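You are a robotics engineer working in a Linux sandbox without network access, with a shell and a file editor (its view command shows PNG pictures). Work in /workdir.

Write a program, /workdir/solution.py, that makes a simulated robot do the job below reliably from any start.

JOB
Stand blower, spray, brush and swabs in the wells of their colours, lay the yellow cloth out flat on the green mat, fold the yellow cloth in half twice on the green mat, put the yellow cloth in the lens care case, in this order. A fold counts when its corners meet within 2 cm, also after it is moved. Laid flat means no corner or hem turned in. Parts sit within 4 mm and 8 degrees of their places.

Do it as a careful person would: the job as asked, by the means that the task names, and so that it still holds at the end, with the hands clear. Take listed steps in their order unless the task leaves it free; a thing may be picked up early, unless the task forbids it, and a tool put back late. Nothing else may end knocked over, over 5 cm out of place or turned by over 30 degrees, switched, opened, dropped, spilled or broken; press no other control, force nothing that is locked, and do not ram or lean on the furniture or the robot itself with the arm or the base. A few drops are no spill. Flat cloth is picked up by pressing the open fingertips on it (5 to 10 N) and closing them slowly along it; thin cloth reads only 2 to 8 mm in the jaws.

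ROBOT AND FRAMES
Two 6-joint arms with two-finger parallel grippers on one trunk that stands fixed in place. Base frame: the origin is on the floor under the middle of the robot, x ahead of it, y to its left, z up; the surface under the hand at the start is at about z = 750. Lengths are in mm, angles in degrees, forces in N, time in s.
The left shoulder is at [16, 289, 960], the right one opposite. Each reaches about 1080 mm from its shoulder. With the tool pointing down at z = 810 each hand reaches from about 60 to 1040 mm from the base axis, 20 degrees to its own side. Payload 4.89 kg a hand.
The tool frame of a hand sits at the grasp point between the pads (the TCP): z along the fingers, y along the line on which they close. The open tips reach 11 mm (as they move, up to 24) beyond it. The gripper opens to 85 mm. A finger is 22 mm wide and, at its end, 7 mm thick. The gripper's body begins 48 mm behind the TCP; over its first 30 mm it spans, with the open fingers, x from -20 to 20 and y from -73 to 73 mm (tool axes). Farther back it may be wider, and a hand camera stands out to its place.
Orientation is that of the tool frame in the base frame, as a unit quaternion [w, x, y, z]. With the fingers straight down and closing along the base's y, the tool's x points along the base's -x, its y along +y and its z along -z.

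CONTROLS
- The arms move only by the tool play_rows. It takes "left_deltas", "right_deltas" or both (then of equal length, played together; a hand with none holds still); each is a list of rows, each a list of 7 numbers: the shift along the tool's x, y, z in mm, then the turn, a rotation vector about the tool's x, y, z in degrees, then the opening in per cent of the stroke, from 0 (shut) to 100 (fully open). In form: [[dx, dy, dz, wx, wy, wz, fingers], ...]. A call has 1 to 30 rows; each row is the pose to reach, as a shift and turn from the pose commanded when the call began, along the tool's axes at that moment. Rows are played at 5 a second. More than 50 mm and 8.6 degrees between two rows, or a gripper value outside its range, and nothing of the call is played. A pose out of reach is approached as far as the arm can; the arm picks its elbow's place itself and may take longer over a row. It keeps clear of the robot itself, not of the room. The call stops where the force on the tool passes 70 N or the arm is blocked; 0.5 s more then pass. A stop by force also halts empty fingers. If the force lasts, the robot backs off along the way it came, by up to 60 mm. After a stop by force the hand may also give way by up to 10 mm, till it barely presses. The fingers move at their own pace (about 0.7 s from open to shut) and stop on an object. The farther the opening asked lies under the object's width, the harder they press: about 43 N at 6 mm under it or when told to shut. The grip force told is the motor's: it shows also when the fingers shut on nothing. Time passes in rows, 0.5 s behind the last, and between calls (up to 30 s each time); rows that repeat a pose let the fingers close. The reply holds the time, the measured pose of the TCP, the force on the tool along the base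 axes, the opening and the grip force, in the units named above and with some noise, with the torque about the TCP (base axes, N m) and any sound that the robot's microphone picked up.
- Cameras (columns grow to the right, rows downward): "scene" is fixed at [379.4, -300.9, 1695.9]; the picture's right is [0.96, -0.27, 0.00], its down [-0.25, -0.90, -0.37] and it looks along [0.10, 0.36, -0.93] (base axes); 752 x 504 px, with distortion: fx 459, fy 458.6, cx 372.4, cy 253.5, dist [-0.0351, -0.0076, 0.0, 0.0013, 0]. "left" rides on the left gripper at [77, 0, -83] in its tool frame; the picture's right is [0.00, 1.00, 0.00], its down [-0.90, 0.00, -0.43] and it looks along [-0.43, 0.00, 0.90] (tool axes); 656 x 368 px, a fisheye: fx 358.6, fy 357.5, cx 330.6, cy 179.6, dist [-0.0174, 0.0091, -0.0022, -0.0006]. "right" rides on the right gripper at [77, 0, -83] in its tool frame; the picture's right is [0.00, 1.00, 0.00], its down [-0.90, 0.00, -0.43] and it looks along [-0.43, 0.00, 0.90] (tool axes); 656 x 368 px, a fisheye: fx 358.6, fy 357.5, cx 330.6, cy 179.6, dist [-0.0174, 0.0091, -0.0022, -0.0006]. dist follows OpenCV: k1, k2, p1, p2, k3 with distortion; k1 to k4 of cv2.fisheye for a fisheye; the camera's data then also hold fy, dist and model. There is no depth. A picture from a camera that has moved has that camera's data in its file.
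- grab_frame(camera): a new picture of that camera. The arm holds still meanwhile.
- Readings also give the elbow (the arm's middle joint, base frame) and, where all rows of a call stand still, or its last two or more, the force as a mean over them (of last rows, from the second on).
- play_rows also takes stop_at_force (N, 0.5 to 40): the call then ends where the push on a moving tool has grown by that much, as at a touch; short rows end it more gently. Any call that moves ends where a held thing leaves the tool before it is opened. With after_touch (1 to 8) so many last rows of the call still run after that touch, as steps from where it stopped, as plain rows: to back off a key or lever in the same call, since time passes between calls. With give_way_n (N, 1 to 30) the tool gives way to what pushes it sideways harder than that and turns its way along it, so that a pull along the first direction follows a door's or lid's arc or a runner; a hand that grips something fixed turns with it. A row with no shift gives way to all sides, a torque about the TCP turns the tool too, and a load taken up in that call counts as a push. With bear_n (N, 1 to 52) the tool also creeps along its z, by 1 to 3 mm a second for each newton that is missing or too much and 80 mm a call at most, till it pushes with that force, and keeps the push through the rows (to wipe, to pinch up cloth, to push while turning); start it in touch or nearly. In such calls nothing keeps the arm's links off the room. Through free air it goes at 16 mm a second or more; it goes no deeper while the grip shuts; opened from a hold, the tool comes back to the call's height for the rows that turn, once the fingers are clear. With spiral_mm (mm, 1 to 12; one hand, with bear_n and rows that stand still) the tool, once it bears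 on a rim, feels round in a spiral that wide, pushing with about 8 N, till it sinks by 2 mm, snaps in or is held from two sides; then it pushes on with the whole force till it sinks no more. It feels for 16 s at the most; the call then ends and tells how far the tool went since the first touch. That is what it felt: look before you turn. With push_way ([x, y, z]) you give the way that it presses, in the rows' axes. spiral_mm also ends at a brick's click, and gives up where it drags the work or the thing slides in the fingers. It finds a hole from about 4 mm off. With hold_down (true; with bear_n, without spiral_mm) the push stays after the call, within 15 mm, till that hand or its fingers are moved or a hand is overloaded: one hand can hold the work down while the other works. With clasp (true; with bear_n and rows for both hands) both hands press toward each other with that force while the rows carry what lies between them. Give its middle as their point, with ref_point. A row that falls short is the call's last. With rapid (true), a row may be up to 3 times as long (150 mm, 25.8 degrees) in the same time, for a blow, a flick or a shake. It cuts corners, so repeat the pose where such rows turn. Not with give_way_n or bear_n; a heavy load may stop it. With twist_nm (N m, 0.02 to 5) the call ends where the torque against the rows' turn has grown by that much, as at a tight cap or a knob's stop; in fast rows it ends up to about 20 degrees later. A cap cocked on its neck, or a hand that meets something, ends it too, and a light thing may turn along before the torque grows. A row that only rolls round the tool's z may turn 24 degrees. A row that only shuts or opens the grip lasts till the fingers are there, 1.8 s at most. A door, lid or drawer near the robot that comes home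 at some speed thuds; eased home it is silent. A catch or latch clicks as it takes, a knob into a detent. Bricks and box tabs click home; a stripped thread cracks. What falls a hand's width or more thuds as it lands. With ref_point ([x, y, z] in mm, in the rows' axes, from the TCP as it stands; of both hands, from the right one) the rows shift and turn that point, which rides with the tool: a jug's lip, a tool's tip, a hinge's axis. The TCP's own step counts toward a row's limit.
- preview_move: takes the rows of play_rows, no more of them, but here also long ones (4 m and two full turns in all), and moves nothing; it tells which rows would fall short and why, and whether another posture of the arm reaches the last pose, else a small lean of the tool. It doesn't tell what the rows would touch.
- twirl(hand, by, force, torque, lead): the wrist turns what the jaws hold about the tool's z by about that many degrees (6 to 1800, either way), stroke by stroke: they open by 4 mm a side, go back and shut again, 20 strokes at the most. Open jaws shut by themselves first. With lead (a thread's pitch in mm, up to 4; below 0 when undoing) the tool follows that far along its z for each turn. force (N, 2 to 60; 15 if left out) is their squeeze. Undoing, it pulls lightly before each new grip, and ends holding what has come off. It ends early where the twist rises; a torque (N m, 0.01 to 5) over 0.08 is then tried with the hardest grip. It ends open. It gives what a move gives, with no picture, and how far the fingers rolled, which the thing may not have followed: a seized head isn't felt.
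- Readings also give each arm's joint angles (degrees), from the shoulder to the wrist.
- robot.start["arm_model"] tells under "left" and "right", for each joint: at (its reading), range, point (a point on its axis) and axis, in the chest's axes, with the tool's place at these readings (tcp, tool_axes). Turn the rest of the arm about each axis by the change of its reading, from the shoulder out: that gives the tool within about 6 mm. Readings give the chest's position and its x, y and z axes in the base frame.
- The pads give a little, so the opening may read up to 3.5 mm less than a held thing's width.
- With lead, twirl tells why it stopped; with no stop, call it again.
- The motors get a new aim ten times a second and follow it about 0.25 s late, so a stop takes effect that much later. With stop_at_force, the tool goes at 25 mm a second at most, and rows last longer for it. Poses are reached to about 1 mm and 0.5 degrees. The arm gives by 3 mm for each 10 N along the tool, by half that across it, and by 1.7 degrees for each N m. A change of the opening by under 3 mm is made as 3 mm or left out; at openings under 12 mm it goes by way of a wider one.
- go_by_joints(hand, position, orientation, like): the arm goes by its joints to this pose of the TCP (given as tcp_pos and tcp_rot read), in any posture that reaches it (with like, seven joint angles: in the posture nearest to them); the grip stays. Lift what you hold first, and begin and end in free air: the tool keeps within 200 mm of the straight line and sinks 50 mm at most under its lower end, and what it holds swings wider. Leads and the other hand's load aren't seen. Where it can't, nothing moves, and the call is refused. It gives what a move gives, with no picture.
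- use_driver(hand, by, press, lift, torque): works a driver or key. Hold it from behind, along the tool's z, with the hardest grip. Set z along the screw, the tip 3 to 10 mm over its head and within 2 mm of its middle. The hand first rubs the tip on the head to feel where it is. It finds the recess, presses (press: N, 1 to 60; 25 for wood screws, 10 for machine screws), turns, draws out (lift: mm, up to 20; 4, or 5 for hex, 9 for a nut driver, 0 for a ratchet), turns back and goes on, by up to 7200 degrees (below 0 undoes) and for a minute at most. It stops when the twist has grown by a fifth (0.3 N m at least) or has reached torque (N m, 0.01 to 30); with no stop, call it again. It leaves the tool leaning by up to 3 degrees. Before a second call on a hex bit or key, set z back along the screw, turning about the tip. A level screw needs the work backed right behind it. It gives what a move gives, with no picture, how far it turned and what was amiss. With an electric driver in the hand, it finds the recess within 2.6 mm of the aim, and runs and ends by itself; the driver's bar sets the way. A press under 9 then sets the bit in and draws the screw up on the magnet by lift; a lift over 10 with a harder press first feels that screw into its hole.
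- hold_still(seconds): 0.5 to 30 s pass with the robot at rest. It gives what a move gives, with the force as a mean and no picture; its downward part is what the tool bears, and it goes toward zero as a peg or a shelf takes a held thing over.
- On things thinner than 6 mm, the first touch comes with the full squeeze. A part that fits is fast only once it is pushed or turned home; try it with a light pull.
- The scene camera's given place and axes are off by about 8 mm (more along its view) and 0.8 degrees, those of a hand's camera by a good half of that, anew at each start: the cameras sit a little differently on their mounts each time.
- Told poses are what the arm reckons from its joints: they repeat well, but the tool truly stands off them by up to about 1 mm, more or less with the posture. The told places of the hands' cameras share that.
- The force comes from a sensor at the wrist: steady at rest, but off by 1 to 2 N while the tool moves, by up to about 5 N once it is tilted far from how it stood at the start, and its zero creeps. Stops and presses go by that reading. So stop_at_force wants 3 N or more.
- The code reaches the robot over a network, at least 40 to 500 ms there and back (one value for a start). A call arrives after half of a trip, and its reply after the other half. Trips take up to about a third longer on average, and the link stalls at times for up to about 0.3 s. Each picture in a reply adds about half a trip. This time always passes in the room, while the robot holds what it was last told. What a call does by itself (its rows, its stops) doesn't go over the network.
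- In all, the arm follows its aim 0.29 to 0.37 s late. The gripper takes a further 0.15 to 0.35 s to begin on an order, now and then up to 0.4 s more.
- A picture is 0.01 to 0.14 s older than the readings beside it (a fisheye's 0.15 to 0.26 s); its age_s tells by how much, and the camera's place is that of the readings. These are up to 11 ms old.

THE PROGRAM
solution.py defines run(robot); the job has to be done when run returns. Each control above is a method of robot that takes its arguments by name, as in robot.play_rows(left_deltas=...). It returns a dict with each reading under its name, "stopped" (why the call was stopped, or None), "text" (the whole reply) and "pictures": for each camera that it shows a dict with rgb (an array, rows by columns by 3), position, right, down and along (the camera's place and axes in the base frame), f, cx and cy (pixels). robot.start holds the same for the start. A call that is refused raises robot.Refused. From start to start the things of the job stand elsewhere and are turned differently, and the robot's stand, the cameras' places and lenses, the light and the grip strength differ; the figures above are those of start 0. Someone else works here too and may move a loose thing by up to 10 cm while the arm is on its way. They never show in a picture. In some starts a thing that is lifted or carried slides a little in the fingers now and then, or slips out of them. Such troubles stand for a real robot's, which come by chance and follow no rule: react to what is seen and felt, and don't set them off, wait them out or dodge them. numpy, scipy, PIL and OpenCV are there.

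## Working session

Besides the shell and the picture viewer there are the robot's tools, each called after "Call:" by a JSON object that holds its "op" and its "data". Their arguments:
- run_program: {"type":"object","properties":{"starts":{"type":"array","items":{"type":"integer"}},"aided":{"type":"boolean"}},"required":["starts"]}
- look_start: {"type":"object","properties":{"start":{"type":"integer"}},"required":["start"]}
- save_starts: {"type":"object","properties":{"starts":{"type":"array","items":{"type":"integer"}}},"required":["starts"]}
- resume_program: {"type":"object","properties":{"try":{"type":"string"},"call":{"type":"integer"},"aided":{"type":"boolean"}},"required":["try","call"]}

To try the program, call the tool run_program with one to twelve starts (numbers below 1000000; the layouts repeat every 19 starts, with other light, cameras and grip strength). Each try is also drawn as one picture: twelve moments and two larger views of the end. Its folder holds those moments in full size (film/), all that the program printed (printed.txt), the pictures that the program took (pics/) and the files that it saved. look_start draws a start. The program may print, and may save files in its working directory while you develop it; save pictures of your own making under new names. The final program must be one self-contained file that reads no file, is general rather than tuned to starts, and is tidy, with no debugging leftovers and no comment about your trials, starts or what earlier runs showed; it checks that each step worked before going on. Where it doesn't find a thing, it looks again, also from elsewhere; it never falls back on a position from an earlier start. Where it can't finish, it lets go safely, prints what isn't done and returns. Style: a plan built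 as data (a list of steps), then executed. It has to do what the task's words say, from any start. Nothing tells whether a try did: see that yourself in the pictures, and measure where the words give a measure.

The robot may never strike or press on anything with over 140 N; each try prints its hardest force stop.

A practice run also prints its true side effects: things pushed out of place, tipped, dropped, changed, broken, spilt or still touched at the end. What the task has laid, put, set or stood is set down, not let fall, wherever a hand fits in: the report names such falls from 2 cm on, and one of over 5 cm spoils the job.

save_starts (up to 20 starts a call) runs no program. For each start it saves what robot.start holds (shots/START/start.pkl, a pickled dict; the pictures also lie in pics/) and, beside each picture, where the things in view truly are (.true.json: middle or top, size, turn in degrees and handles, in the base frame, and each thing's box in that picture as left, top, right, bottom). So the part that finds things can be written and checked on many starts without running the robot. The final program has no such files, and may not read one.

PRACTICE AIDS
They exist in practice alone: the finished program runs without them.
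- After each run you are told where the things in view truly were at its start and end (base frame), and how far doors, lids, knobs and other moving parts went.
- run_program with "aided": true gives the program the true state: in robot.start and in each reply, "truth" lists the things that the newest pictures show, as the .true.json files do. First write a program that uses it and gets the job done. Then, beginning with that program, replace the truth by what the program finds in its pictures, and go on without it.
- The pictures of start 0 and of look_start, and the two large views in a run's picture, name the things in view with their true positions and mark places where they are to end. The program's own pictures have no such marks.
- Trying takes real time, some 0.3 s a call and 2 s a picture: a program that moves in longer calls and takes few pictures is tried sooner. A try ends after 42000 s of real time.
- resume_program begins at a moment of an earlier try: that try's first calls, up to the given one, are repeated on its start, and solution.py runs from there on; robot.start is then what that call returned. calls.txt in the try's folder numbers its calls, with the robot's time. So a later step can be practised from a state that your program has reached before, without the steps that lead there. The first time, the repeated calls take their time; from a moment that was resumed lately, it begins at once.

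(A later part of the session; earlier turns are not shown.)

```bash
cd /workdir; ls; ls dev dev/src; wc -l dev/src/*.py dev/e16.py dev/devhooks.py; cat dev/mk.sh
```

```text
dev
pics
plotl.py
runs
shots
solution.py
start0
summ.py
summ.txt
truth.py
dev:
a1.py
a2.py
a3.py
a4.py
a5.py
a6.py
a7.py
base0.py
cl0.py
cm.py
counter
crop.py
cz.py
devhooks.py
e1.py
e10.py
e11.py
e12.py
e13.py
e14.py
e15.py
e16.py
e2.py
e3.py
e4.py
e5.py
e6.py
e7.py
e8.py
e9.py
it.py
lg.sh
lib.py
lib0.py
mk.sh
mock.py
mont.py
mounts5.pkl
old_50_cloth_017.py
pv.py
src
vis0.py
x0.py
x1.py

dev/src:
10_camera.py
20_vision.py
30_motion.py
40_items.py
50_cloth.py
   217 dev/src/10_camera.py
   396 dev/src/20_vision.py
   175 dev/src/30_motion.py
   410 dev/src/40_items.py
   520 dev/src/50_cloth.py
   198 dev/e16.py
    63 dev/devhooks.py
  1979 total
#!/bin/bash
cd /workdir/dev; cat src/*.py devhooks.py > lib.py
if [ $# -gt 0 ]; then cat lib.py "$@" > ../solution.py; fi
```

```bash
cd /workdir; cat dev/src/30_motion.py; cat dev/devhooks.py
```

```text
# ---------------------------------------------------------------- the robot

OPEN = 85.0
POINTING_DOWN = Rot.from_matrix(np.diag([-1.0, 1.0, -1.0]))
CAMERA_BACK, CAMERA_UP = 77.0, 83.0
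OUTWARD = {'left': 1.0, 'right': -1.0}

# yaw: heading from the camera to the fingers, which close across it; lean: where the fingertips point.
Pose = namedtuple('Pose', 'pos yaw gap lean', defaults=[(0.0, 0.0)])


class Slipped(Exception):
    """What a hand held has left it."""


class Blocked(Exception):
    """A move ended against something."""


def rotation(pose):
    tilt = Rot.from_rotvec([pose.lean[1], -pose.lean[0], 0], degrees=True)
    return tilt * Rot.from_euler('z', pose.yaw, degrees=True) * POINTING_DOWN


def between(a, b, share):
    return Pose(*(np.asarray(p, float) + (np.asarray(q, float) - p) * share for p, q in zip(a, b)))


def tip_reach(gap):
    """How far the fingertips stand out beyond the grasp point."""
    return 24 - 13 * (gap / OPEN) ** 2.5


def other(hand):
    return HANDS[1 - HANDS.index(hand)]


class Rig:
    """The two arms and three cameras, moved by poses in the base frame."""

    def __init__(self, robot):
        self.robot = robot
        self.readings = dict(robot.start)
        self.mounts = {}
        chest = np.array(robot.start['chest position'])
        self.shoulder = {hand: chest + robot.start['arm_model'][hand]['point'][0] for hand in HANDS}
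        self.aim = {hand: Pose(None, 0.0, min(self.width(hand), OPEN)) for hand in HANDS}
        for hand in HANDS:
            self.sync(hand)

    def pos(self, hand):
        return np.array(self.readings[hand + '_tcp_pos'], float)

    def force(self, hand):
        return np.array(self.readings[hand + '_contact_force'], float)

    def width(self, hand):
        return self.readings[hand + '_width']

    def sync(self, hand, pressing=0.0):
        """Takes the measured pose as the commanded one; a pressing arm has given way."""
        w, x, y, z = self.readings[hand + '_tcp_rot']
        turn = Rot.from_quat([x, y, z, w])
        axis = turn.apply([0, 0, 1])
        lean = axis[:2] / max(norm(axis[:2]), 1e-9) * np.degrees(np.arccos(np.clip(-axis[2], -1, 1)))
        level = rotation(Pose(None, 0.0, 0.0, lean))
        yaw = -np.degrees((level.inv() * turn).as_rotvec()[2])
        old = self.aim[hand]
        self.aim[hand] = Pose(self.pos(hand) + 0.3 * pressing * axis, wrap(yaw, old.yaw), old.gap, lean)

    def bearing(self, hand, xy):
        """The heading of the arm when its hand is over a place."""
        way = np.asarray(xy)[:2] - self.shoulder[hand][:2]
        return heading(way) + OUTWARD[hand] * np.degrees(np.arcsin(min(133 / norm(way), 1)))

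    def reaches(self, hand, pose, margin=12.0):
        axis = rotation(pose).apply([0, 0, 1])
        wrist = np.asarray(pose.pos) - 242 * axis
        bearing = self.bearing(hand, wrist)
        normal = at(unit(bearing + 90), 0)
        link = np.cross(axis, normal)
        knuckle = wrist - 100 * link / norm(link) - self.shoulder[hand]
        span = norm(knuckle - normal * (knuckle @ normal))
        return 150 < span < 817 - margin and abs(pose.yaw - bearing) < 165

    def yaws(self, hand, xy, yaw, period=180.0):
        """The equivalent yaws that the wrist can take over a place, the nearest to its present one first."""
        choices = wrap(yaw, 0, period) + period * np.arange(-4, 5)
        return sorted(choices[np.abs(choices - self.bearing(hand, xy)) < 160], key=lambda y: abs(y - self.aim[hand].yaw))

    def move(self, paths, step=45.0, hold=0, **options):
        """Moves hands together through equally many poses each; True if a touch that was asked for ended it."""
        rows = {hand: [self.aim[hand]] for hand in paths}
        for leg in zip(*paths.values()):
            starts = [rows[hand][-1] for hand in paths]
            count = max(max(norm(np.asarray(b.pos) - a.pos) / step,
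                            (abs(b.yaw - a.yaw) + norm(np.asarray(b.lean) - a.lean)) / 8.0, 1)
                        for a, b in zip(starts, leg))
            count = int(np.ceil(count))
            for hand, a, b in zip(paths, starts, leg):
                rows[hand] += [between(a, b, k / count) for k in range(1, count + 1)]
        rows = {hand: poses[1:] + poses[-1:] * hold for hand, poses in rows.items()}
        for _ in range(12):
            left = len(next(iter(rows.values())))
            if not left:
                return False
            size = int(np.ceil(left / np.ceil(left / 30)))
            played = self.play({hand: poses[:size] for hand, poses in rows.items()}, options)
            if played is None:
                return True
            rows = {hand: poses[played:] for hand, poses in rows.items()}
        raise Blocked('the move does not come to its end')

    def play(self, rows, options):
        """Plays one call and tells how many of its rows are done; None after a touch that was asked for."""
        deltas = {}
        for hand, poses in rows.items():
            start, back = self.aim[hand].pos, rotation(self.aim[hand]).inv()
            deltas[hand + '_deltas'] = [
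                [*back.apply(pose.pos - start).tolist(), *(back * rotation(pose)).as_rotvec(degrees=True).tolist(),
                 float(np.clip(pose.gap / OPEN * 100, 0, 100))] for pose in poses]
        reply = self.robot.play_rows(**deltas, **options)
        self.readings.update(reply)
        stopped = reply['stopped']
        for hand, poses in rows.items():
            self.aim[hand] = poses[-1]
            if stopped or 'bear_n' in options or norm(self.pos(hand) - poses[-1].pos) > 8:
                self.sync(hand, 0.0 if stopped else options.get('bear_n', 0.0))
        note('move', stopped, options, *[(hand, self.pos(hand), self.force(hand), self.width(hand)) for hand in rows])
        if not stopped:
            return len(poses)
        if 'left the tool' in stopped:
            if all(self.pinches(hand) for hand in rows):    # only a fold of cloth has settled in the jaws
                return int(re.search(r'row (\d+)', stopped)[1]) - 1
            raise Slipped(stopped)
        if 'stop_at_force' in options or 'spiral_mm' in options:
            return None
        raise Blocked(stopped)

    def pinches(self, hand):
        """Whether jaws that are told to shut have something thin between them."""
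        return self.aim[hand].gap < 7 and self.width(hand) > 0.3

    def go(self, hand, *poses, **options):
        return self.move({hand: poses}, **options)

    def changed(self, hand, rise=0.0, **parts):
        """The hand's commanded pose with some parts changed."""
        pose = self.aim[hand]._replace(**parts)
        return pose._replace(pos=pose.pos + np.array([0, 0, rise]))

    def over(self, hand, pose, height):
        """Up to a height, across at that height and down to a pose."""
        now = self.aim[hand]
        top = max(height, pose.pos[2])
        return [now._replace(pos=at(now.pos, max(now.pos[2], height))), pose._replace(pos=at(pose.pos, top)), pose]

    def settle(self, *hands):
        self.move({hand: [self.aim[hand]] for hand in hands}, hold=1)

    def picture(self, camera):
        return self.robot.grab_frame(camera=camera)['pictures'][camera]

    def view(self, camera):
        """A new picture; a hand that takes one is at rest in free air, so its pose is read anew."""
        if camera in HANDS:
            self.sync(camera)
        return View(self.picture(camera), self.mounts.get(camera), self.width(camera) if camera in HANDS else OPEN)


def camera_over(xy, height, yaw, back=0.0):
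    """The pose that has the hand's camera at a height, `back` short of a place."""
    return Pose(at(np.asarray(xy) + unit(yaw) * (CAMERA_BACK - back), height - CAMERA_UP), yaw, OPEN)


# ---- dev hooks
import os, pickle, time, traceback
np.set_printoptions(precision=2, suppress=True, linewidth=250, legacy='1.25')
T0 = time.time()
DEV = {'calls': 0, 't': 0, 'log': None, 'truth': None}
def note(*a):
    if DEV['log']: print(f"[{DEV['calls']} {DEV['t']:.1f}|{time.time()-T0:.0f}]", *[round(float(x), 2) if isinstance(x, (float, np.floating)) else x for x in a], file=DEV['log'], flush=True)
class Spy:
    def __init__(s, r): s.r = r; s.start = r.start; s.Refused = r.Refused; DEV['log'] = open('log.txt', 'w'); DEV['truth'] = r.start.get('truth')
    def __getattr__(s, n):
        def f(**k):
            rep = getattr(s.r, n)(**k); DEV['calls'] += 1; DEV['t'] = rep.get('time_s', DEV['t'])
            if 'truth' in rep: DEV['truth'] = rep['truth']
            return rep
        return f
_view = Rig.view
def _spyview(s, camera):
    v = _view(s, camera); note('view', camera)
    pickle.dump({'pic': dict(v.picture), 'mount': s.mounts.get(camera), 'gap': s.width(camera) if camera in HANDS else 85., 'aim': {h: tuple(s.aim[h]) for h in HANDS}, 'truth': DEV['truth']}, open(f"v{DEV['calls']:03d}_{camera}.pkl", 'wb'))
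    return v
Rig.view = _spyview
def truth(name, top=False):
    for t in DEV['truth'] or []:
        if t['name'] == name and ('top' in t) == top: return t
def ct(tag=''):
    t = truth('yellow cloth')
    if t is None: return None
    oc = np.array(t['own_corners']); note('TRUE', tag, oc.astype(int).tolist(), 'open', t['lies_open'], 'top', t['top_z'], 'sides', norm(oc - np.roll(oc, -1, 0)).round().tolist()); return oc
def save_state(b, tag):
    d = {k: v for k, v in b.__dict__.items() if k != 'rig'}
    d = {k: (('Spot', tuple(v)) if isinstance(v, Spot) else ('Cloth', tuple(v._replace(corners=[tuple(c) for c in v.corners]))) if isinstance(v, Cloth) else [i.name for i in v] if k == 'stood' else v) for k, v in d.items()}
    pickle.dump({'bench': d, 'mounts': b.rig.mounts, 'aim': {h: tuple(b.rig.aim[h]) for h in HANDS}, 'shoulder': b.rig.shoulder, 'readings': {k: v for k, v in b.rig.readings.items() if k != 'pictures'}}, open(f"state_{tag}.pkl", 'wb')); note('STATE', tag)
def load_state(robot, path):
    d = pickle.load(open(path, 'rb')); r = robot.start
    robot.start = {**d['readings'], **r}
    b = Bench(robot)
    for k, v in d['bench'].items():
        setattr(b, k, Spot(*v[1]) if isinstance(v, tuple) and v[0] == 'Spot' else Cloth(*v[1])._replace(corners=[Corner(*c) for c in v[1][1]]) if isinstance(v, tuple) and v[0] == 'Cloth' else [i for i in ITEMS if i.name in v] if k == 'stood' else v)
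    b.rig.mounts = d['mounts']; b.rig.aim = {h: Pose(*d['aim'][h]) for h in HANDS}
    return b
START = int(os.getcwd().split('start')[-1].split('_')[0]) if 'start' in os.getcwd() else -1
ROUNDS = 8
def note_cloth(c):
    oc = ct('seen')
    note('outline', 'area', c.area / CLOTH_SIDE**2, c.middle, c.size, c.angle, [(k.tip.astype(int).tolist(), int(k.angle), round(float(k.rise), 1), -1 if oc is None else int(norm(oc[:, :2] - k.tip).min())) for k in c.corners])
def spy(rig, h):
    aim = rig.aim[h]; rig.view(h); rig.aim[h] = aim
V = {}
def peek(b, tag):
    b.rig.view('scene'); return ct(tag)
def gaps(oc):
    return [int(round(norm(oc[i] - oc[j]))) for i, j in itertools.combinations(range(4), 2)]
def inspect(b, spots, tag, level=MAT_Z):
    """spots: hand -> (xy, yaw)"""
    rig = b.rig
    for h in HANDS:
        if h not in spots: b.park(h)
    for back, height in ((110, 150), (45, 170)):
        rig.move({h: rig.over(h, camera_over(xy, level + height, yaw, back), 850) for h, (xy, yaw) in spots.items()}, hold=2)
        for h in spots: rig.view(h); note('INSPECT', tag, h, xy_list(spots[h][0]))
def xy_list(p): return [round(float(x), 1) for x in p]
```

```bash
cd /workdir; cat dev/src/50_cloth.py
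```

```text
# ---------------------------------------------------------------- handling cloth

class Spoiled(Exception):
    """The cloth is out of shape and has to be laid out anew."""


def cloth_home(bench):
    return bench.on_mat(0, -8)


def search_cloth(bench):
    """Roughly where the cloth is, from views of the whole work place."""
    plans = [Plan(view, bench.mat.middle, 650, TABLE_Z + 10, 5.0) for view in bench.overview()]
    patch = largest_patch(np.any([is_colour(p.rgb, 'yellow') & p.seen for p in plans], axis=0))
    if patch.sum() < 120:
        raise Trouble('the yellow cloth is not in sight')
    return plans[0].xy[patch].mean(axis=0)


def see_cloth(bench, near):
    """The cloth from above: with both hands' cameras where both arms reach, else with the nearer one."""
    rig = bench.rig
    for attempt, height in enumerate((1200, 1320, 1250, 1350)):
        near = search_cloth(bench) if attempt == 2 else near
        poses = {hand: camera_over(near + [0, OUTWARD[hand] * 130], height, 0.0, 0.3 * (height - TABLE_Z)) for hand in HANDS}
        if all(rig.reaches(hand, pose) for hand, pose in poses.items()) and norm(near - bench.mat.middle) < 170:
            rig.move({hand: rig.over(hand, pose, CLEAR_Z) for hand, pose in poses.items()}, hold=2)
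            views = [rig.view(hand) for hand in HANDS]
        else:
            hand = HANDS[int(near[1] < 0)]
            bench.park(other(hand))
            views = [bench.look_at(hand, near, height)]
        level = CASE_FLOOR_Z if in_case(bench, near) else MAT_Z
        cloth = find_cloth(views, near, level)
        if cloth:
            bench.cloth = cloth
            note_cloth(cloth)
            return cloth
        part = find_cloth(views[:1], near, level, whole=False)
        near = part.middle if part else near
    raise Trouble('the yellow cloth cannot be seen as a whole')


def touch_down(rig, grips, force, level=MAT_Z):
    """Presses open fingertips on the cloth."""
    def above(rise):
        return {hand: grip._replace(pos=at(grip.pos, level + tip_reach(grip.gap) + rise)) for hand, grip in grips.items()}

    height = min(CLEAR_Z, *(rig.aim[hand].pos[2] for hand in grips))
    rig.move({hand: rig.over(hand, pose, height) for hand, pose in above(45).items()})
    rig.move({hand: [pose] for hand, pose in above(7).items()}, step=20, hold=1)
    rig.move({hand: [rig.aim[hand]] for hand in grips}, hold=5, bear_n=force)


def shut_on_cloth(rig, hands, force, shut=0.0):
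    """Shuts the pressing fingers slowly and lifts them a little; True if each hand has cloth."""
    try:
        rig.move({hand: [rig.changed(hand, gap=max(rig.aim[hand].gap * k / 4, shut)) for k in (3, 2, 1, 0)] for hand in hands},
                 bear_n=force)
        pressed = [rig.width(hand) for hand in hands]
        rig.move({hand: [rig.changed(hand, 14)] for hand in hands}, hold=2)
    except Slipped:
        return False
    note('PINCH', pressed, [rig.width(hand) for hand in hands])
    return all(rig.pinches(hand) for hand in hands)


def pinch(rig, grips, level=MAT_Z):
    touch_down(rig, grips, 7, level)
    if shut_on_cloth(rig, grips, 7):
        return True
    release(rig, grips, 40, level)
    return False


def release(rig, hands, gap, level=MAT_Z, height=3):
    """Lets cloth go with the fingertips at a small height over it, and rises."""
    rig.move({hand: [rig.changed(hand, pos=at(rig.aim[hand].pos, level + 24 + height))] for hand in hands}, step=15)
    rig.move({hand: [rig.changed(hand, gap=gap)] for hand in hands}, hold=2)
    rig.move({hand: [rig.changed(hand, 25), rig.changed(hand, 70)] for hand in hands}, step=25)


def tips_at(pose, xy, z, lean=(0.0, 0.0)):
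    """A pose changed so that its fingertips, leaning, are at a place."""
    pose = pose._replace(lean=np.asarray(lean, float))
    return pose._replace(pos=at(xy, z) - tip_reach(pose.gap) * rotation(pose).apply([0, 0, 1]))


def slip_off(rig, hands, way, gap):
    """Opens hands that lean out along a direction, the lower finger staying put, and draws them out from under the cloth."""
    def opened(hand, share, out=0.0, rise=0.0):
        pose = rig.aim[hand]
        cos, sin = unit(norm(pose.lean))
        return pose._replace(pos=pose.pos + at(-way * cos, sin) * gap * share / 2 + at(way * out, rise), gap=gap * share)

    rig.move({hand: [opened(hand, 0.5), opened(hand, 1)] for hand in hands}, hold=2)
    rig.move({hand: [rig.changed(hand, pos=rig.aim[hand].pos + at(way * out, rise)) for out, rise in ((30, 6), (42, 30))]
              for hand in hands}, step=10)
    rig.move({hand: [rig.changed(hand, 50, lean=(0.0, 0.0))] for hand in hands})


def give_up_hold(bench):
    """After a slip or a stop: lays on the mat what a hand still holds, and clears the hands."""
    rig = bench.rig
    holders = [hand for hand in HANDS if rig.pinches(hand)]
    for hand in HANDS:
        if hand not in holders[:1]:
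            rig.go(hand, rig.changed(hand, gap=40.0), hold=1)
            bench.park(hand)
    for hand in holders[:1]:
        try:
            rig.go(hand, *rig.over(hand, rig.changed(hand, pos=at(bench.on_mat(60, 0), 830), lean=(0.0, 0.0)), 1000), step=30)
        except Slipped:
            pass
        release(rig, [hand], 40)


def together(*stations):
    """Paths for each hand from a row of poses for all of them."""
    return {hand: [station[hand] for station in stations] for hand in stations[0]}


# ---------------------------------------------------------------- laying the cloth flat

def free_grip(bench, xy, gap, *later):
    """A hand and a pose to pinch at a place, from which it also reaches some later places."""
    rig = bench.rig
    options = [(hand, Pose(at(xy, CLEAR_Z), yaw, gap)) for hand in HANDS for yaw in (0.0, 45.0, -45.0, 90.0, -90.0)]
    options = [(hand, pose) for hand, pose in options
               if all(rig.reaches(hand, pose._replace(pos=at(p, CLEAR_Z))) for p in (xy, *later))]
    if not options:
        raise Trouble('the yellow cloth is out of reach')
    return max(options, key=lambda o: min(hand_clearance(bench, xy, o[1].yaw), 30) - 0.01 * abs(o[1].yaw)
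               + 0.001 * OUTWARD[o[0]] * xy[1])


def inside_point(cloth, way, depth=22):
    """The place well inside the outline that lies farthest along a direction."""
    contour = cloth.outline.astype(np.float32)
    places = cloth.middle + grid((180, 4), (180, 4))
    depths = np.array([cv2.pointPolygonTest(contour, place, True) for place in places.tolist()])
    places = places[depths >= min(depth, depths.max())]
    return places[(places @ way).argmax()]


def tow(bench, cloth):
    """Draws the cloth by its leading end on to the middle of the mat."""
    rig = bench.rig
    shift = cloth_home(bench) - cloth.outline.mean(axis=0)
    xy = inside_point(cloth, shift)
    hand, grip = free_grip(bench, xy, 44.0, xy + shift)
    bench.park(other(hand))
    if not pinch(rig, {hand: grip}):
        return cloth.middle
    rig.go(hand, rig.changed(hand, pos=at(xy + shift * 0.1, 800)), rig.changed(hand, pos=at(xy + shift, 795)), step=20)
    release(rig, [hand], 50)
    return cloth_home(bench)


def hang_out(bench, cloth, choice):
    """Lifts the cloth by one place so that it falls open, and trails it on to the mat."""
    rig = bench.rig
    boxed = in_case(bench, cloth.middle)
    corners = sorted(cloth.corners, key=trueness, reverse=True)
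    if boxed or not corners:
        xy = inside_point(cloth, bench.case.middle - cloth.middle, 45)
    else:
        corner = corners[choice % len(corners)]
        xy = corner.tip + unit(corner.inward) * 22
    start, end = bench.on_mat(-20, -170), bench.on_mat(-20, 110)
    hand, grip = free_grip(bench, xy, 36.0, start, end)
    bench.park(other(hand))
    if not pinch(rig, {hand: grip}, CASE_FLOOR_Z if boxed else MAT_Z):
        return cloth.middle
    stations = [(xy, 1130), (start, 1130), (start, 1080), (end, 800)]
    rig.go(hand, *[rig.changed(hand, pos=at(*station)) for station in stations], step=25)
    release(rig, [hand], 42)
    return cloth_home(bench)


def trueness(corner):
    """How likely a pointed place is one of the cloth's own corners, not the end of a fold."""
    return np.exp(-((corner.angle - 85) / 45) ** 2) / (1 + max(corner.rise - 0.5, 0) / 3)


def hem_grips(bench, first, second, lay):
    """Grips on the two ends of a hem that will lead along the heading `lay`, and the turn that this takes."""
    outward = heading(second.tip - first.tip) - 90
    turn = wrap(lay - outward)
    ends = dict(zip(HANDS, (second, first) if unit(lay)[0] > 0 else (first, second)))
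    grips = {}
    for hand, corner in ends.items():
        square = outward + (135 if corner is first else -135)
        skew = np.clip(wrap(corner.inward - square), -30, 30)
        depth = 21 if corner.angle > 65 else 30
        grips[hand] = Pose(at(corner.tip + unit(corner.inward) * depth, CLEAR_Z),
                           bench.mat.angle - 90 * OUTWARD[hand] - turn + skew, 34.0)
    apart = norm(grips['left'].pos - grips['right'].pos)
    fits = abs(turn) < 115 and apart > 115 and all(bench.rig.reaches(hand, grip) for hand, grip in grips.items())
    return (grips, turn) if fits else None


def best_hem(bench, cloth, tried):
    """The grips, turn and laying direction for the two corners that most likely end one hem."""
    options = []
    for first, second in itertools.permutations(cloth.corners, 2):
        chord = second.tip - first.tip
        if norm(chord) > CLOTH_SIDE + 14:
            continue
        beyond = cloth.outline.take(first.index + np.arange((second.index - first.index) % len(cloth.outline)), axis=0, mode='wrap')
        skews = [wrap(first.inward - heading(chord) - 45), wrap(second.inward - heading(chord) - 135)]
        merit = (trueness(first) + trueness(second) + ramp(norm(chord), 150, 240) + ramp(norm(chord), 228, 240) / 2
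                 - 4 * max(area_of(beyond), 0) / cloth.area - np.abs(skews).sum() / 120
                 - sum(norm(first.tip - a) + norm(second.tip - b) < 70 for a, b in tried))
        for way, cost in ((0, 0.0), (180, 0.25)):
            lay = bench.mat.angle + way
            if found := hem_grips(bench, first, second, lay):
                options.append((merit - cost - abs(found[1]) / 600, *found, lay, (first.tip, second.tip)))
    note('hems', [(round(float(o[0]), 2), int(o[2]), int(o[3]), np.int32(o[4]).tolist()) for o in sorted(options, key=lambda o: -o[0])[:4]])
    return max(options, key=lambda option: option[0], default=None)


def spread(bench, grips, turn, lay):
    """Lifts the pinched hem, draws it taut and trails the cloth out over the mat."""
    rig = bench.rig
    home, way = cloth_home(bench), unit(lay)
    begin = {hand: rig.aim[hand] for hand in HANDS}
    middle, span = (begin['left'].pos + begin['right'].pos)[:2] / 2, norm(begin['left'].pos - begin['right'].pos)
    across = bench.mat.angle + 90

    def holding(xy, z, apart, share=1.0):
        side = unit(across - turn * (1 - share)) * apart / 2
        return {hand: Pose(at(xy + OUTWARD[hand] * side, z),
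                           share * (across - 90 - 90 * OUTWARD[hand]) + (1 - share) * begin[hand].yaw, 0.0) for hand in HANDS}

    hanging, slack = home - way * 60, min(span, 185)
    rig.move(together(*[holding(middle + (hanging - middle) * k, 830 + 240 * k, span + (slack - span) * k, k)
                        for k in np.linspace(0, 1, 7)]), step=35, hold=2)
    rig.move(together(holding(hanging, 1070, 330)), step=4, stop_at_force=3)
    span = norm(rig.pos('left') - rig.pos('right')) - 3
    note('TAUT', span, rig.width('left'), rig.width('right'))
    if not all(rig.pinches(hand) for hand in HANDS):
        raise Slipped('the yellow cloth')
    end = home + way * (CLOTH_SIDE / 2 - 22)
    if way[0] > 0:      # over the table's front edge, which combs the cloth out
        back = home - way * (MAT_SIZE[0] / 2 + 25)
        stations = [(hanging, 1070), (back, 1060), (back, 830), (back + way * 40, 800), (end - way * 30, 797)]
    else:
        back = home - way * 185
        while not all(rig.reaches(hand, pose) for hand, pose in holding(back, 1030, span).items()):
            back = back + way * 10
        stations = [(hanging, 1070), (back, 1030), (back + way * 15, 995), (back + way * 60, 975), (end - way * 45, 805)]
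    rig.move(together(*[holding(xy, z, span) for xy, z in stations], holding(end, 780 + V['air'], span)), step=25)
    release(rig, HANDS, 44, height=V['air'])


def stroke(rig, grips, shift):
    """Presses fingertips on the cloth and draws it along the mat."""
    touch_down(rig, grips, 5)
    rig.move({hand: [rig.changed(hand, pos=rig.aim[hand].pos + at(shift, 0))] for hand in grips}, step=5, hold=1, bear_n=5)
    rig.move({hand: [rig.changed(hand, 45)] for hand in grips}, step=20)


def smooth(bench, cloth):
    """Draws the cloth to and fro by its hems; the mat pulls out what is rucked or turned under behind."""
    rig = bench.rig
    middle = cloth.middle
    for axis in (0, 1):
        along = unit(cloth.angle + 90 * axis)
        offset = along @ (middle - cloth_home(bench))
        side = -1.0 if offset > 0 else 1.0
        for way, length in ((along * side, 30 + abs(offset)), (-along * side, 30)):
            place = middle + way * (cloth.size[axis] / 2 - 34)
            if axis == 0 and V['two']:
                grips = {hand: Pose(at(place + unit(cloth.angle + 90) * OUTWARD[hand] * 92, CLEAR_Z),
                                    cloth.angle - 90 * OUTWARD[hand], 0.0) for hand in HANDS}
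            else:
                hand = 'left' if way[1] > 0.5 else 'right'
                grips = {hand: Pose(at(place, CLEAR_Z), cloth.angle - 90 * OUTWARD[hand] * axis, OPEN)}
                bench.park(other(hand))
            stroke(rig, grips, way * length)
            middle = middle + way * (length - 4)
            peek(bench, 'stroke')


def is_spread(cloth):
    tips = np.array([c.tip for c in cloth.corners if abs(c.angle - 90) < 28]).reshape(-1, 2)
    return len(tips) >= 3 and cloth.size.min() > 222 and cloth.size.max() < 262 and cloth.area > 0.9 * CLOTH_SIDE ** 2


def lay_flat(bench):
    near = bench.cloth.middle if bench.cloth else bench.heap.mean(axis=0) if len(bench.heap) else search_cloth(bench)
    tried, stale, widest, smoothed = [], 0, 0.0, 0
    for attempt in range(ROUNDS):
        cloth = see_cloth(bench, near)
        on_mat = box_distance(cloth.outline, bench.mat.middle, MAT_SIZE, bench.mat.angle).max() < 4
        if is_flat(cloth) and on_mat and smoothed:
            return
        stale, widest = (0, cloth.area) if cloth.area > 1.04 * widest else (stale + 1, widest)
        near = cloth_home(bench)
        try:
            if in_case(bench, cloth.middle) or V['hang'] and attempt == 0:
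                near = hang_out(bench, cloth, attempt)
            elif norm(cloth.outline.mean(axis=0) - near) > 110:
                near = tow(bench, cloth)
            elif is_spread(cloth) and not smoothed:
                smooth(bench, cloth)
                smoothed, stale = 1, 0
            elif stale < 4 and (hem := best_hem(bench, cloth, tried)):
                _, grips, turn, lay, ends = hem
                tried, smoothed = tried[-1:] + [ends], 0
                if pinch(bench.rig, grips):
                    spread(bench, grips, turn, lay)
            else:
                near, stale, widest, smoothed = hang_out(bench, cloth, attempt), 0, 0.0, 0
        except (Slipped, Blocked):
            give_up_hold(bench)
    raise Trouble('the yellow cloth does not lie flat')


# ---------------------------------------------------------------- folding

def box_corner(cloth, x, y):
    return cloth.middle + turned(cloth.size / 2 * [x, y], cloth.angle)


def lay_down(rig, hands, way, end, hang, run, level, lean, gap):
    """Lowers hanging cloth so that it trails behind the fingertips, whose middle stops over `end`."""
    begin = {hand: rig.aim[hand] for hand in hands}
    middle = np.mean([pose.pos[:2] for pose in begin.values()], axis=0)

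    def holding(back, rise, share=0.0):
        return {hand: tips_at(pose, pose.pos[:2] + end - way * back - middle, level + rise, -way * lean * share)
                for hand, pose in begin.items()}

    height = begin[hands[0]].pos[2] - level - 24
    rig.move(together(holding(run, max(height, hang + 15)), holding(run, hang + 15)), step=25, hold=3)
    rig.move(together(holding(run - 10, hang - 6), holding(run - hang + 8, 24, 0.7), holding(0, 11, 1.0)), step=15, hold=1)
    if lean:
        slip_off(rig, hands, way, gap)
    else:
        release(rig, hands, gap, level)


def fold_once(bench):
    """Lifts the cloth by the middles of its side hems, so that it hangs in half, and lays it down."""
    rig = bench.rig
    for _ in range(3):
        cloth = bench.cloth
        if not is_flat(cloth):
            raise Spoiled
        grips = {hand: Pose(at(box_corner(cloth, 0, OUTWARD[hand] * 0.87), CLEAR_Z), cloth.angle - 90 * OUTWARD[hand], 40.0)
                 for hand in HANDS}
        rig.move({hand: rig.over(hand, grip, CLEAR_Z) for hand, grip in grips.items()}, hold=2)
        for hand in HANDS:
            close = find_cloth([rig.view(hand)], cloth.middle, whole=False, half=200)
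            ends = [corner_near(close, box_corner(cloth, x, OUTWARD[hand]), 16) for x in (-1, 1)]
            if None in ends:
                break
            along = unit(cloth.angle)
            grips[hand] = grips[hand]._replace(
                pos=grips[hand].pos + at(along * (along @ ((ends[0].tip + ends[1].tip) / 2 - grips[hand].pos[:2]) + V['off']), 0))
        else:
            if pinch(rig, grips):
                break
        see_cloth(bench, cloth.middle)
    else:
        raise Spoiled
    middle = (rig.aim['left'].pos + rig.aim['right'].pos) / 2
    rig.move({hand: [rig.changed(hand, pos=at(rig.aim[hand].pos, 905))] for hand in HANDS}, step=25)
    lay_down(rig, HANDS, unit(cloth.angle), bench.on_mat(50, -4), 108, 158, MAT_Z, V['lean1'], 30)
    strip = see_cloth(bench, cloth_home(bench))
    if not is_strip(strip):
        raise Spoiled


def is_strip(cloth):
    return (np.abs(cloth.size - [CLOTH_SIDE / 2, CLOTH_SIDE]) < [14, 16]).all() and cloth.area > 0.86 * cloth.size.prod()


def is_packet(cloth):
    return (np.abs(cloth.size - CLOTH_SIDE / 2) < 24).all() and cloth.area > 0.8 * cloth.size.prod()


def edge_along(cloth, start, way):
    """Where a line from a place inside the cloth crosses its outline."""
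    offsets = cloth.outline - start
    ahead = offsets[(offsets @ way > 0) & (np.abs(cross(way, offsets)) < 9)] @ way
    return start + way * np.median(ahead) if len(ahead) else None


def scoop(rig, hand, edge, inward, yaw, gap, bite, tilts, force, shut):
    """Takes all layers at an edge: one finger presses on them, the other sweeps in along the mat."""
    def pose(width, z):
        tilt = np.interp(width, [16, gap], tilts[::-1])
        tips = tips_at(Pose(None, yaw, width), edge + inward * (bite - width / 2), 0, inward * tilt)
        return tips._replace(pos=at(tips.pos, z + tip_reach(width) - tip_reach(gap)))

    touch_down(rig, {hand: pose(gap, CLEAR_Z)}, force)
    note('TOUCHED', rig.pos(hand)[2] - tip_reach(gap) - MAT_Z, rig.readings[hand + '_moment'])
    z = rig.aim[hand].pos[2]
    rig.go(hand, *[pose(width, z) for width in np.repeat(np.linspace(gap, 18, int((gap - 18) / 4) + 1)[1:], 2)], bear_n=force)
    spy(rig, hand)
    return shut_on_cloth(rig, [hand], force, shut)


def fold_again(bench):
    """Takes both layers at the strip's right end and carries them over on to its left end."""
    rig, hand = bench.rig, 'right'
    for attempt in range(4):
        strip = bench.cloth
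        if not is_strip(strip):
            raise Spoiled
        bench.park(other(hand))
        along, across = unit(strip.angle + 90), unit(strip.angle)
        corner = box_corner(strip, -1, -1)
        rig.go(hand, *rig.over(hand, Pose(at(corner + across * 47 + along * 10, 860), strip.angle, 50.0), 860), hold=2)
        close = find_cloth([rig.view(hand)], corner, whole=False, half=150)
        tip = corner_near(close, corner, 20)
        edge = tip and edge_along(close, tip.tip + across * V['side'] + along * 30, -along)
        if edge is not None:
            if scoop(rig, hand, edge, along, strip.angle, *V['scoop']) and carry_over(bench, hand, strip, tip.tip):
                if not is_packet(see_cloth(bench, box_corner(strip, 0, 0.5))):
                    raise Spoiled
                return
            release(rig, [hand], 44)
        see_cloth(bench, strip.middle)
    raise Spoiled


def carry_over(bench, hand, strip, tip):
    """Carries the held end over; where the lower layer has stayed behind, it is brought back instead."""
    rig = bench.rig
    along, across = unit(strip.angle + 90), unit(strip.angle)
    begin = rig.aim[hand]
    beside = across * (across @ (begin.pos[:2] - tip)) - along * (V['scoop'][1] + 2)

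    def arch(target, angles):
        return [tips_at(begin, begin.pos[:2] + (target - begin.pos[:2]) * (1 - np.cos(t)) / 2, MAT_Z + 15 + 55 * np.sin(t),
                        -along * V['lean2'] * max(2 * t / np.pi - 1, 0)) for t in np.radians(angles)]

    goal = box_corner(strip, -1, 1)
    rig.go(hand, *arch(goal + beside, [20, 40, 60, 80]), step=15, hold=2)
    aim = rig.aim[hand]
    view = rig.view(hand)
    rig.aim[hand] = aim
    bared = tip + across * 16 + along * 12 + turned(grid((10, 2), (8, 2)), strip.angle)
    left_behind = view.sample(is_colour(view.rgb, 'yellow').astype(np.float32), np.column_stack([bared, np.full(len(bared), MAT_Z)]))
    note('BEHIND', left_behind.mean()); ct('arch')
    if left_behind.mean() > 0.4:
        rig.go(hand, *arch(goal + beside, [60, 40, 20, 0]), rig.changed(hand, pos=begin.pos - at(along * 20, 6)), step=15)
        return False
    seen = corner_near(find_cloth([view], goal, whole=False, half=150), goal, 25)
    note('goal', goal, seen and seen.tip, 'beside', beside)
    rig.go(hand, *arch(goal + beside, [95, 110, 130, 150, 165, 180]), step=12, hold=2)
    spy(rig, hand); ct('down')
    slip_off(rig, [hand], along, 34)
    return True


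# ---------------------------------------------------------------- packing

def tray_way(bench, hand, yaw, outward):
    """The heading along which the folded cloth is best trailed into the tray, and the hand's yaw for it."""
    tray = on_case(bench.case, TRAY_MIDDLE)
    options = []
    for way in bench.case.angle + np.arange(0, 360, 90):
        for turned_yaw in bench.rig.yaws(hand, tray, yaw + way - outward, 360):
            places = [tray + unit(way) * s for s in (-70, 40)]
            if all(bench.rig.reaches(hand, Pose(at(xy, 1000), turned_yaw, 0.0)) for xy in places):
                room = min(hand_clearance(bench, xy, turned_yaw) for xy in places)
                options.append((min(room, 25) - 0.05 * abs(turned_yaw - yaw), way, turned_yaw))
    if not options:
        raise Trouble('the lens care case is out of reach')
    return max(options)[1:]


def pack(bench):
    """Takes the folded cloth by its last fold, all layers at once, and trails it into the tray."""
    rig, hand = bench.rig, 'left'
    bench.park(other(hand))
    locate_case(bench, hand)
    for _ in range(3):
        packet = bench.cloth
        if not is_packet(packet):
            raise Spoiled
        inward = unit(packet.angle + 90)
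        expected = box_corner(packet, 0, -1)
        rig.go(hand, *rig.over(hand, Pose(at(expected + inward * 10, CLEAR_Z), packet.angle, 36.0), CLEAR_Z), hold=2)
        close = find_cloth([rig.view(hand)], expected, whole=False, half=150)
        edge = close and edge_along(close, expected + inward * 30, -inward)
        if edge is not None and norm(edge - expected) < 10 and corner_near(close, box_corner(packet, -1, -1), 15):
            if scoop(rig, hand, edge, inward, packet.angle, *pack_variant()):
                break
            release(rig, [hand], 44)
        see_cloth(bench, packet.middle)
        bench.park(other(hand))
    else:
        raise Spoiled
    way, yaw = tray_way(bench, hand, rig.aim[hand].yaw, packet.angle - 90)
    tray = on_case(bench.case, TRAY_MIDDLE)
    lifted = rig.changed(hand, pos=at(edge + inward * 70, 900), lean=(0.0, 0.0))
    rig.go(hand, lifted, lifted._replace(pos=at(lifted.pos, 1000)), lifted._replace(pos=at(tray, 1000), yaw=yaw), step=25, hold=2)
    case = locate_case(bench, hand, rig.view(hand))
    ct('hang')
    lay_down(rig, [hand], unit(way), on_case(case, TRAY_MIDDLE) + unit(way) * 38, 98, CASE_FLOOR_Z, 30)
    if not is_packed(bench):
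        raise Spoiled


def is_packed(bench):
    bench.park('right')
    tray = on_case(bench.case, TRAY_MIDDLE)
    view = bench.look_at('left', tray, 1080)
    case = locate_case(bench, 'left', view)
    bench.cloth = packet = find_cloth([view], tray, CASE_FLOOR_Z) or see_cloth(bench, tray)
    note_cloth(packet)
    return is_packet(packet) and box_distance(packet.outline, on_case(case, TRAY_MIDDLE), TRAY_SIZE, case.angle).max() < 0
```

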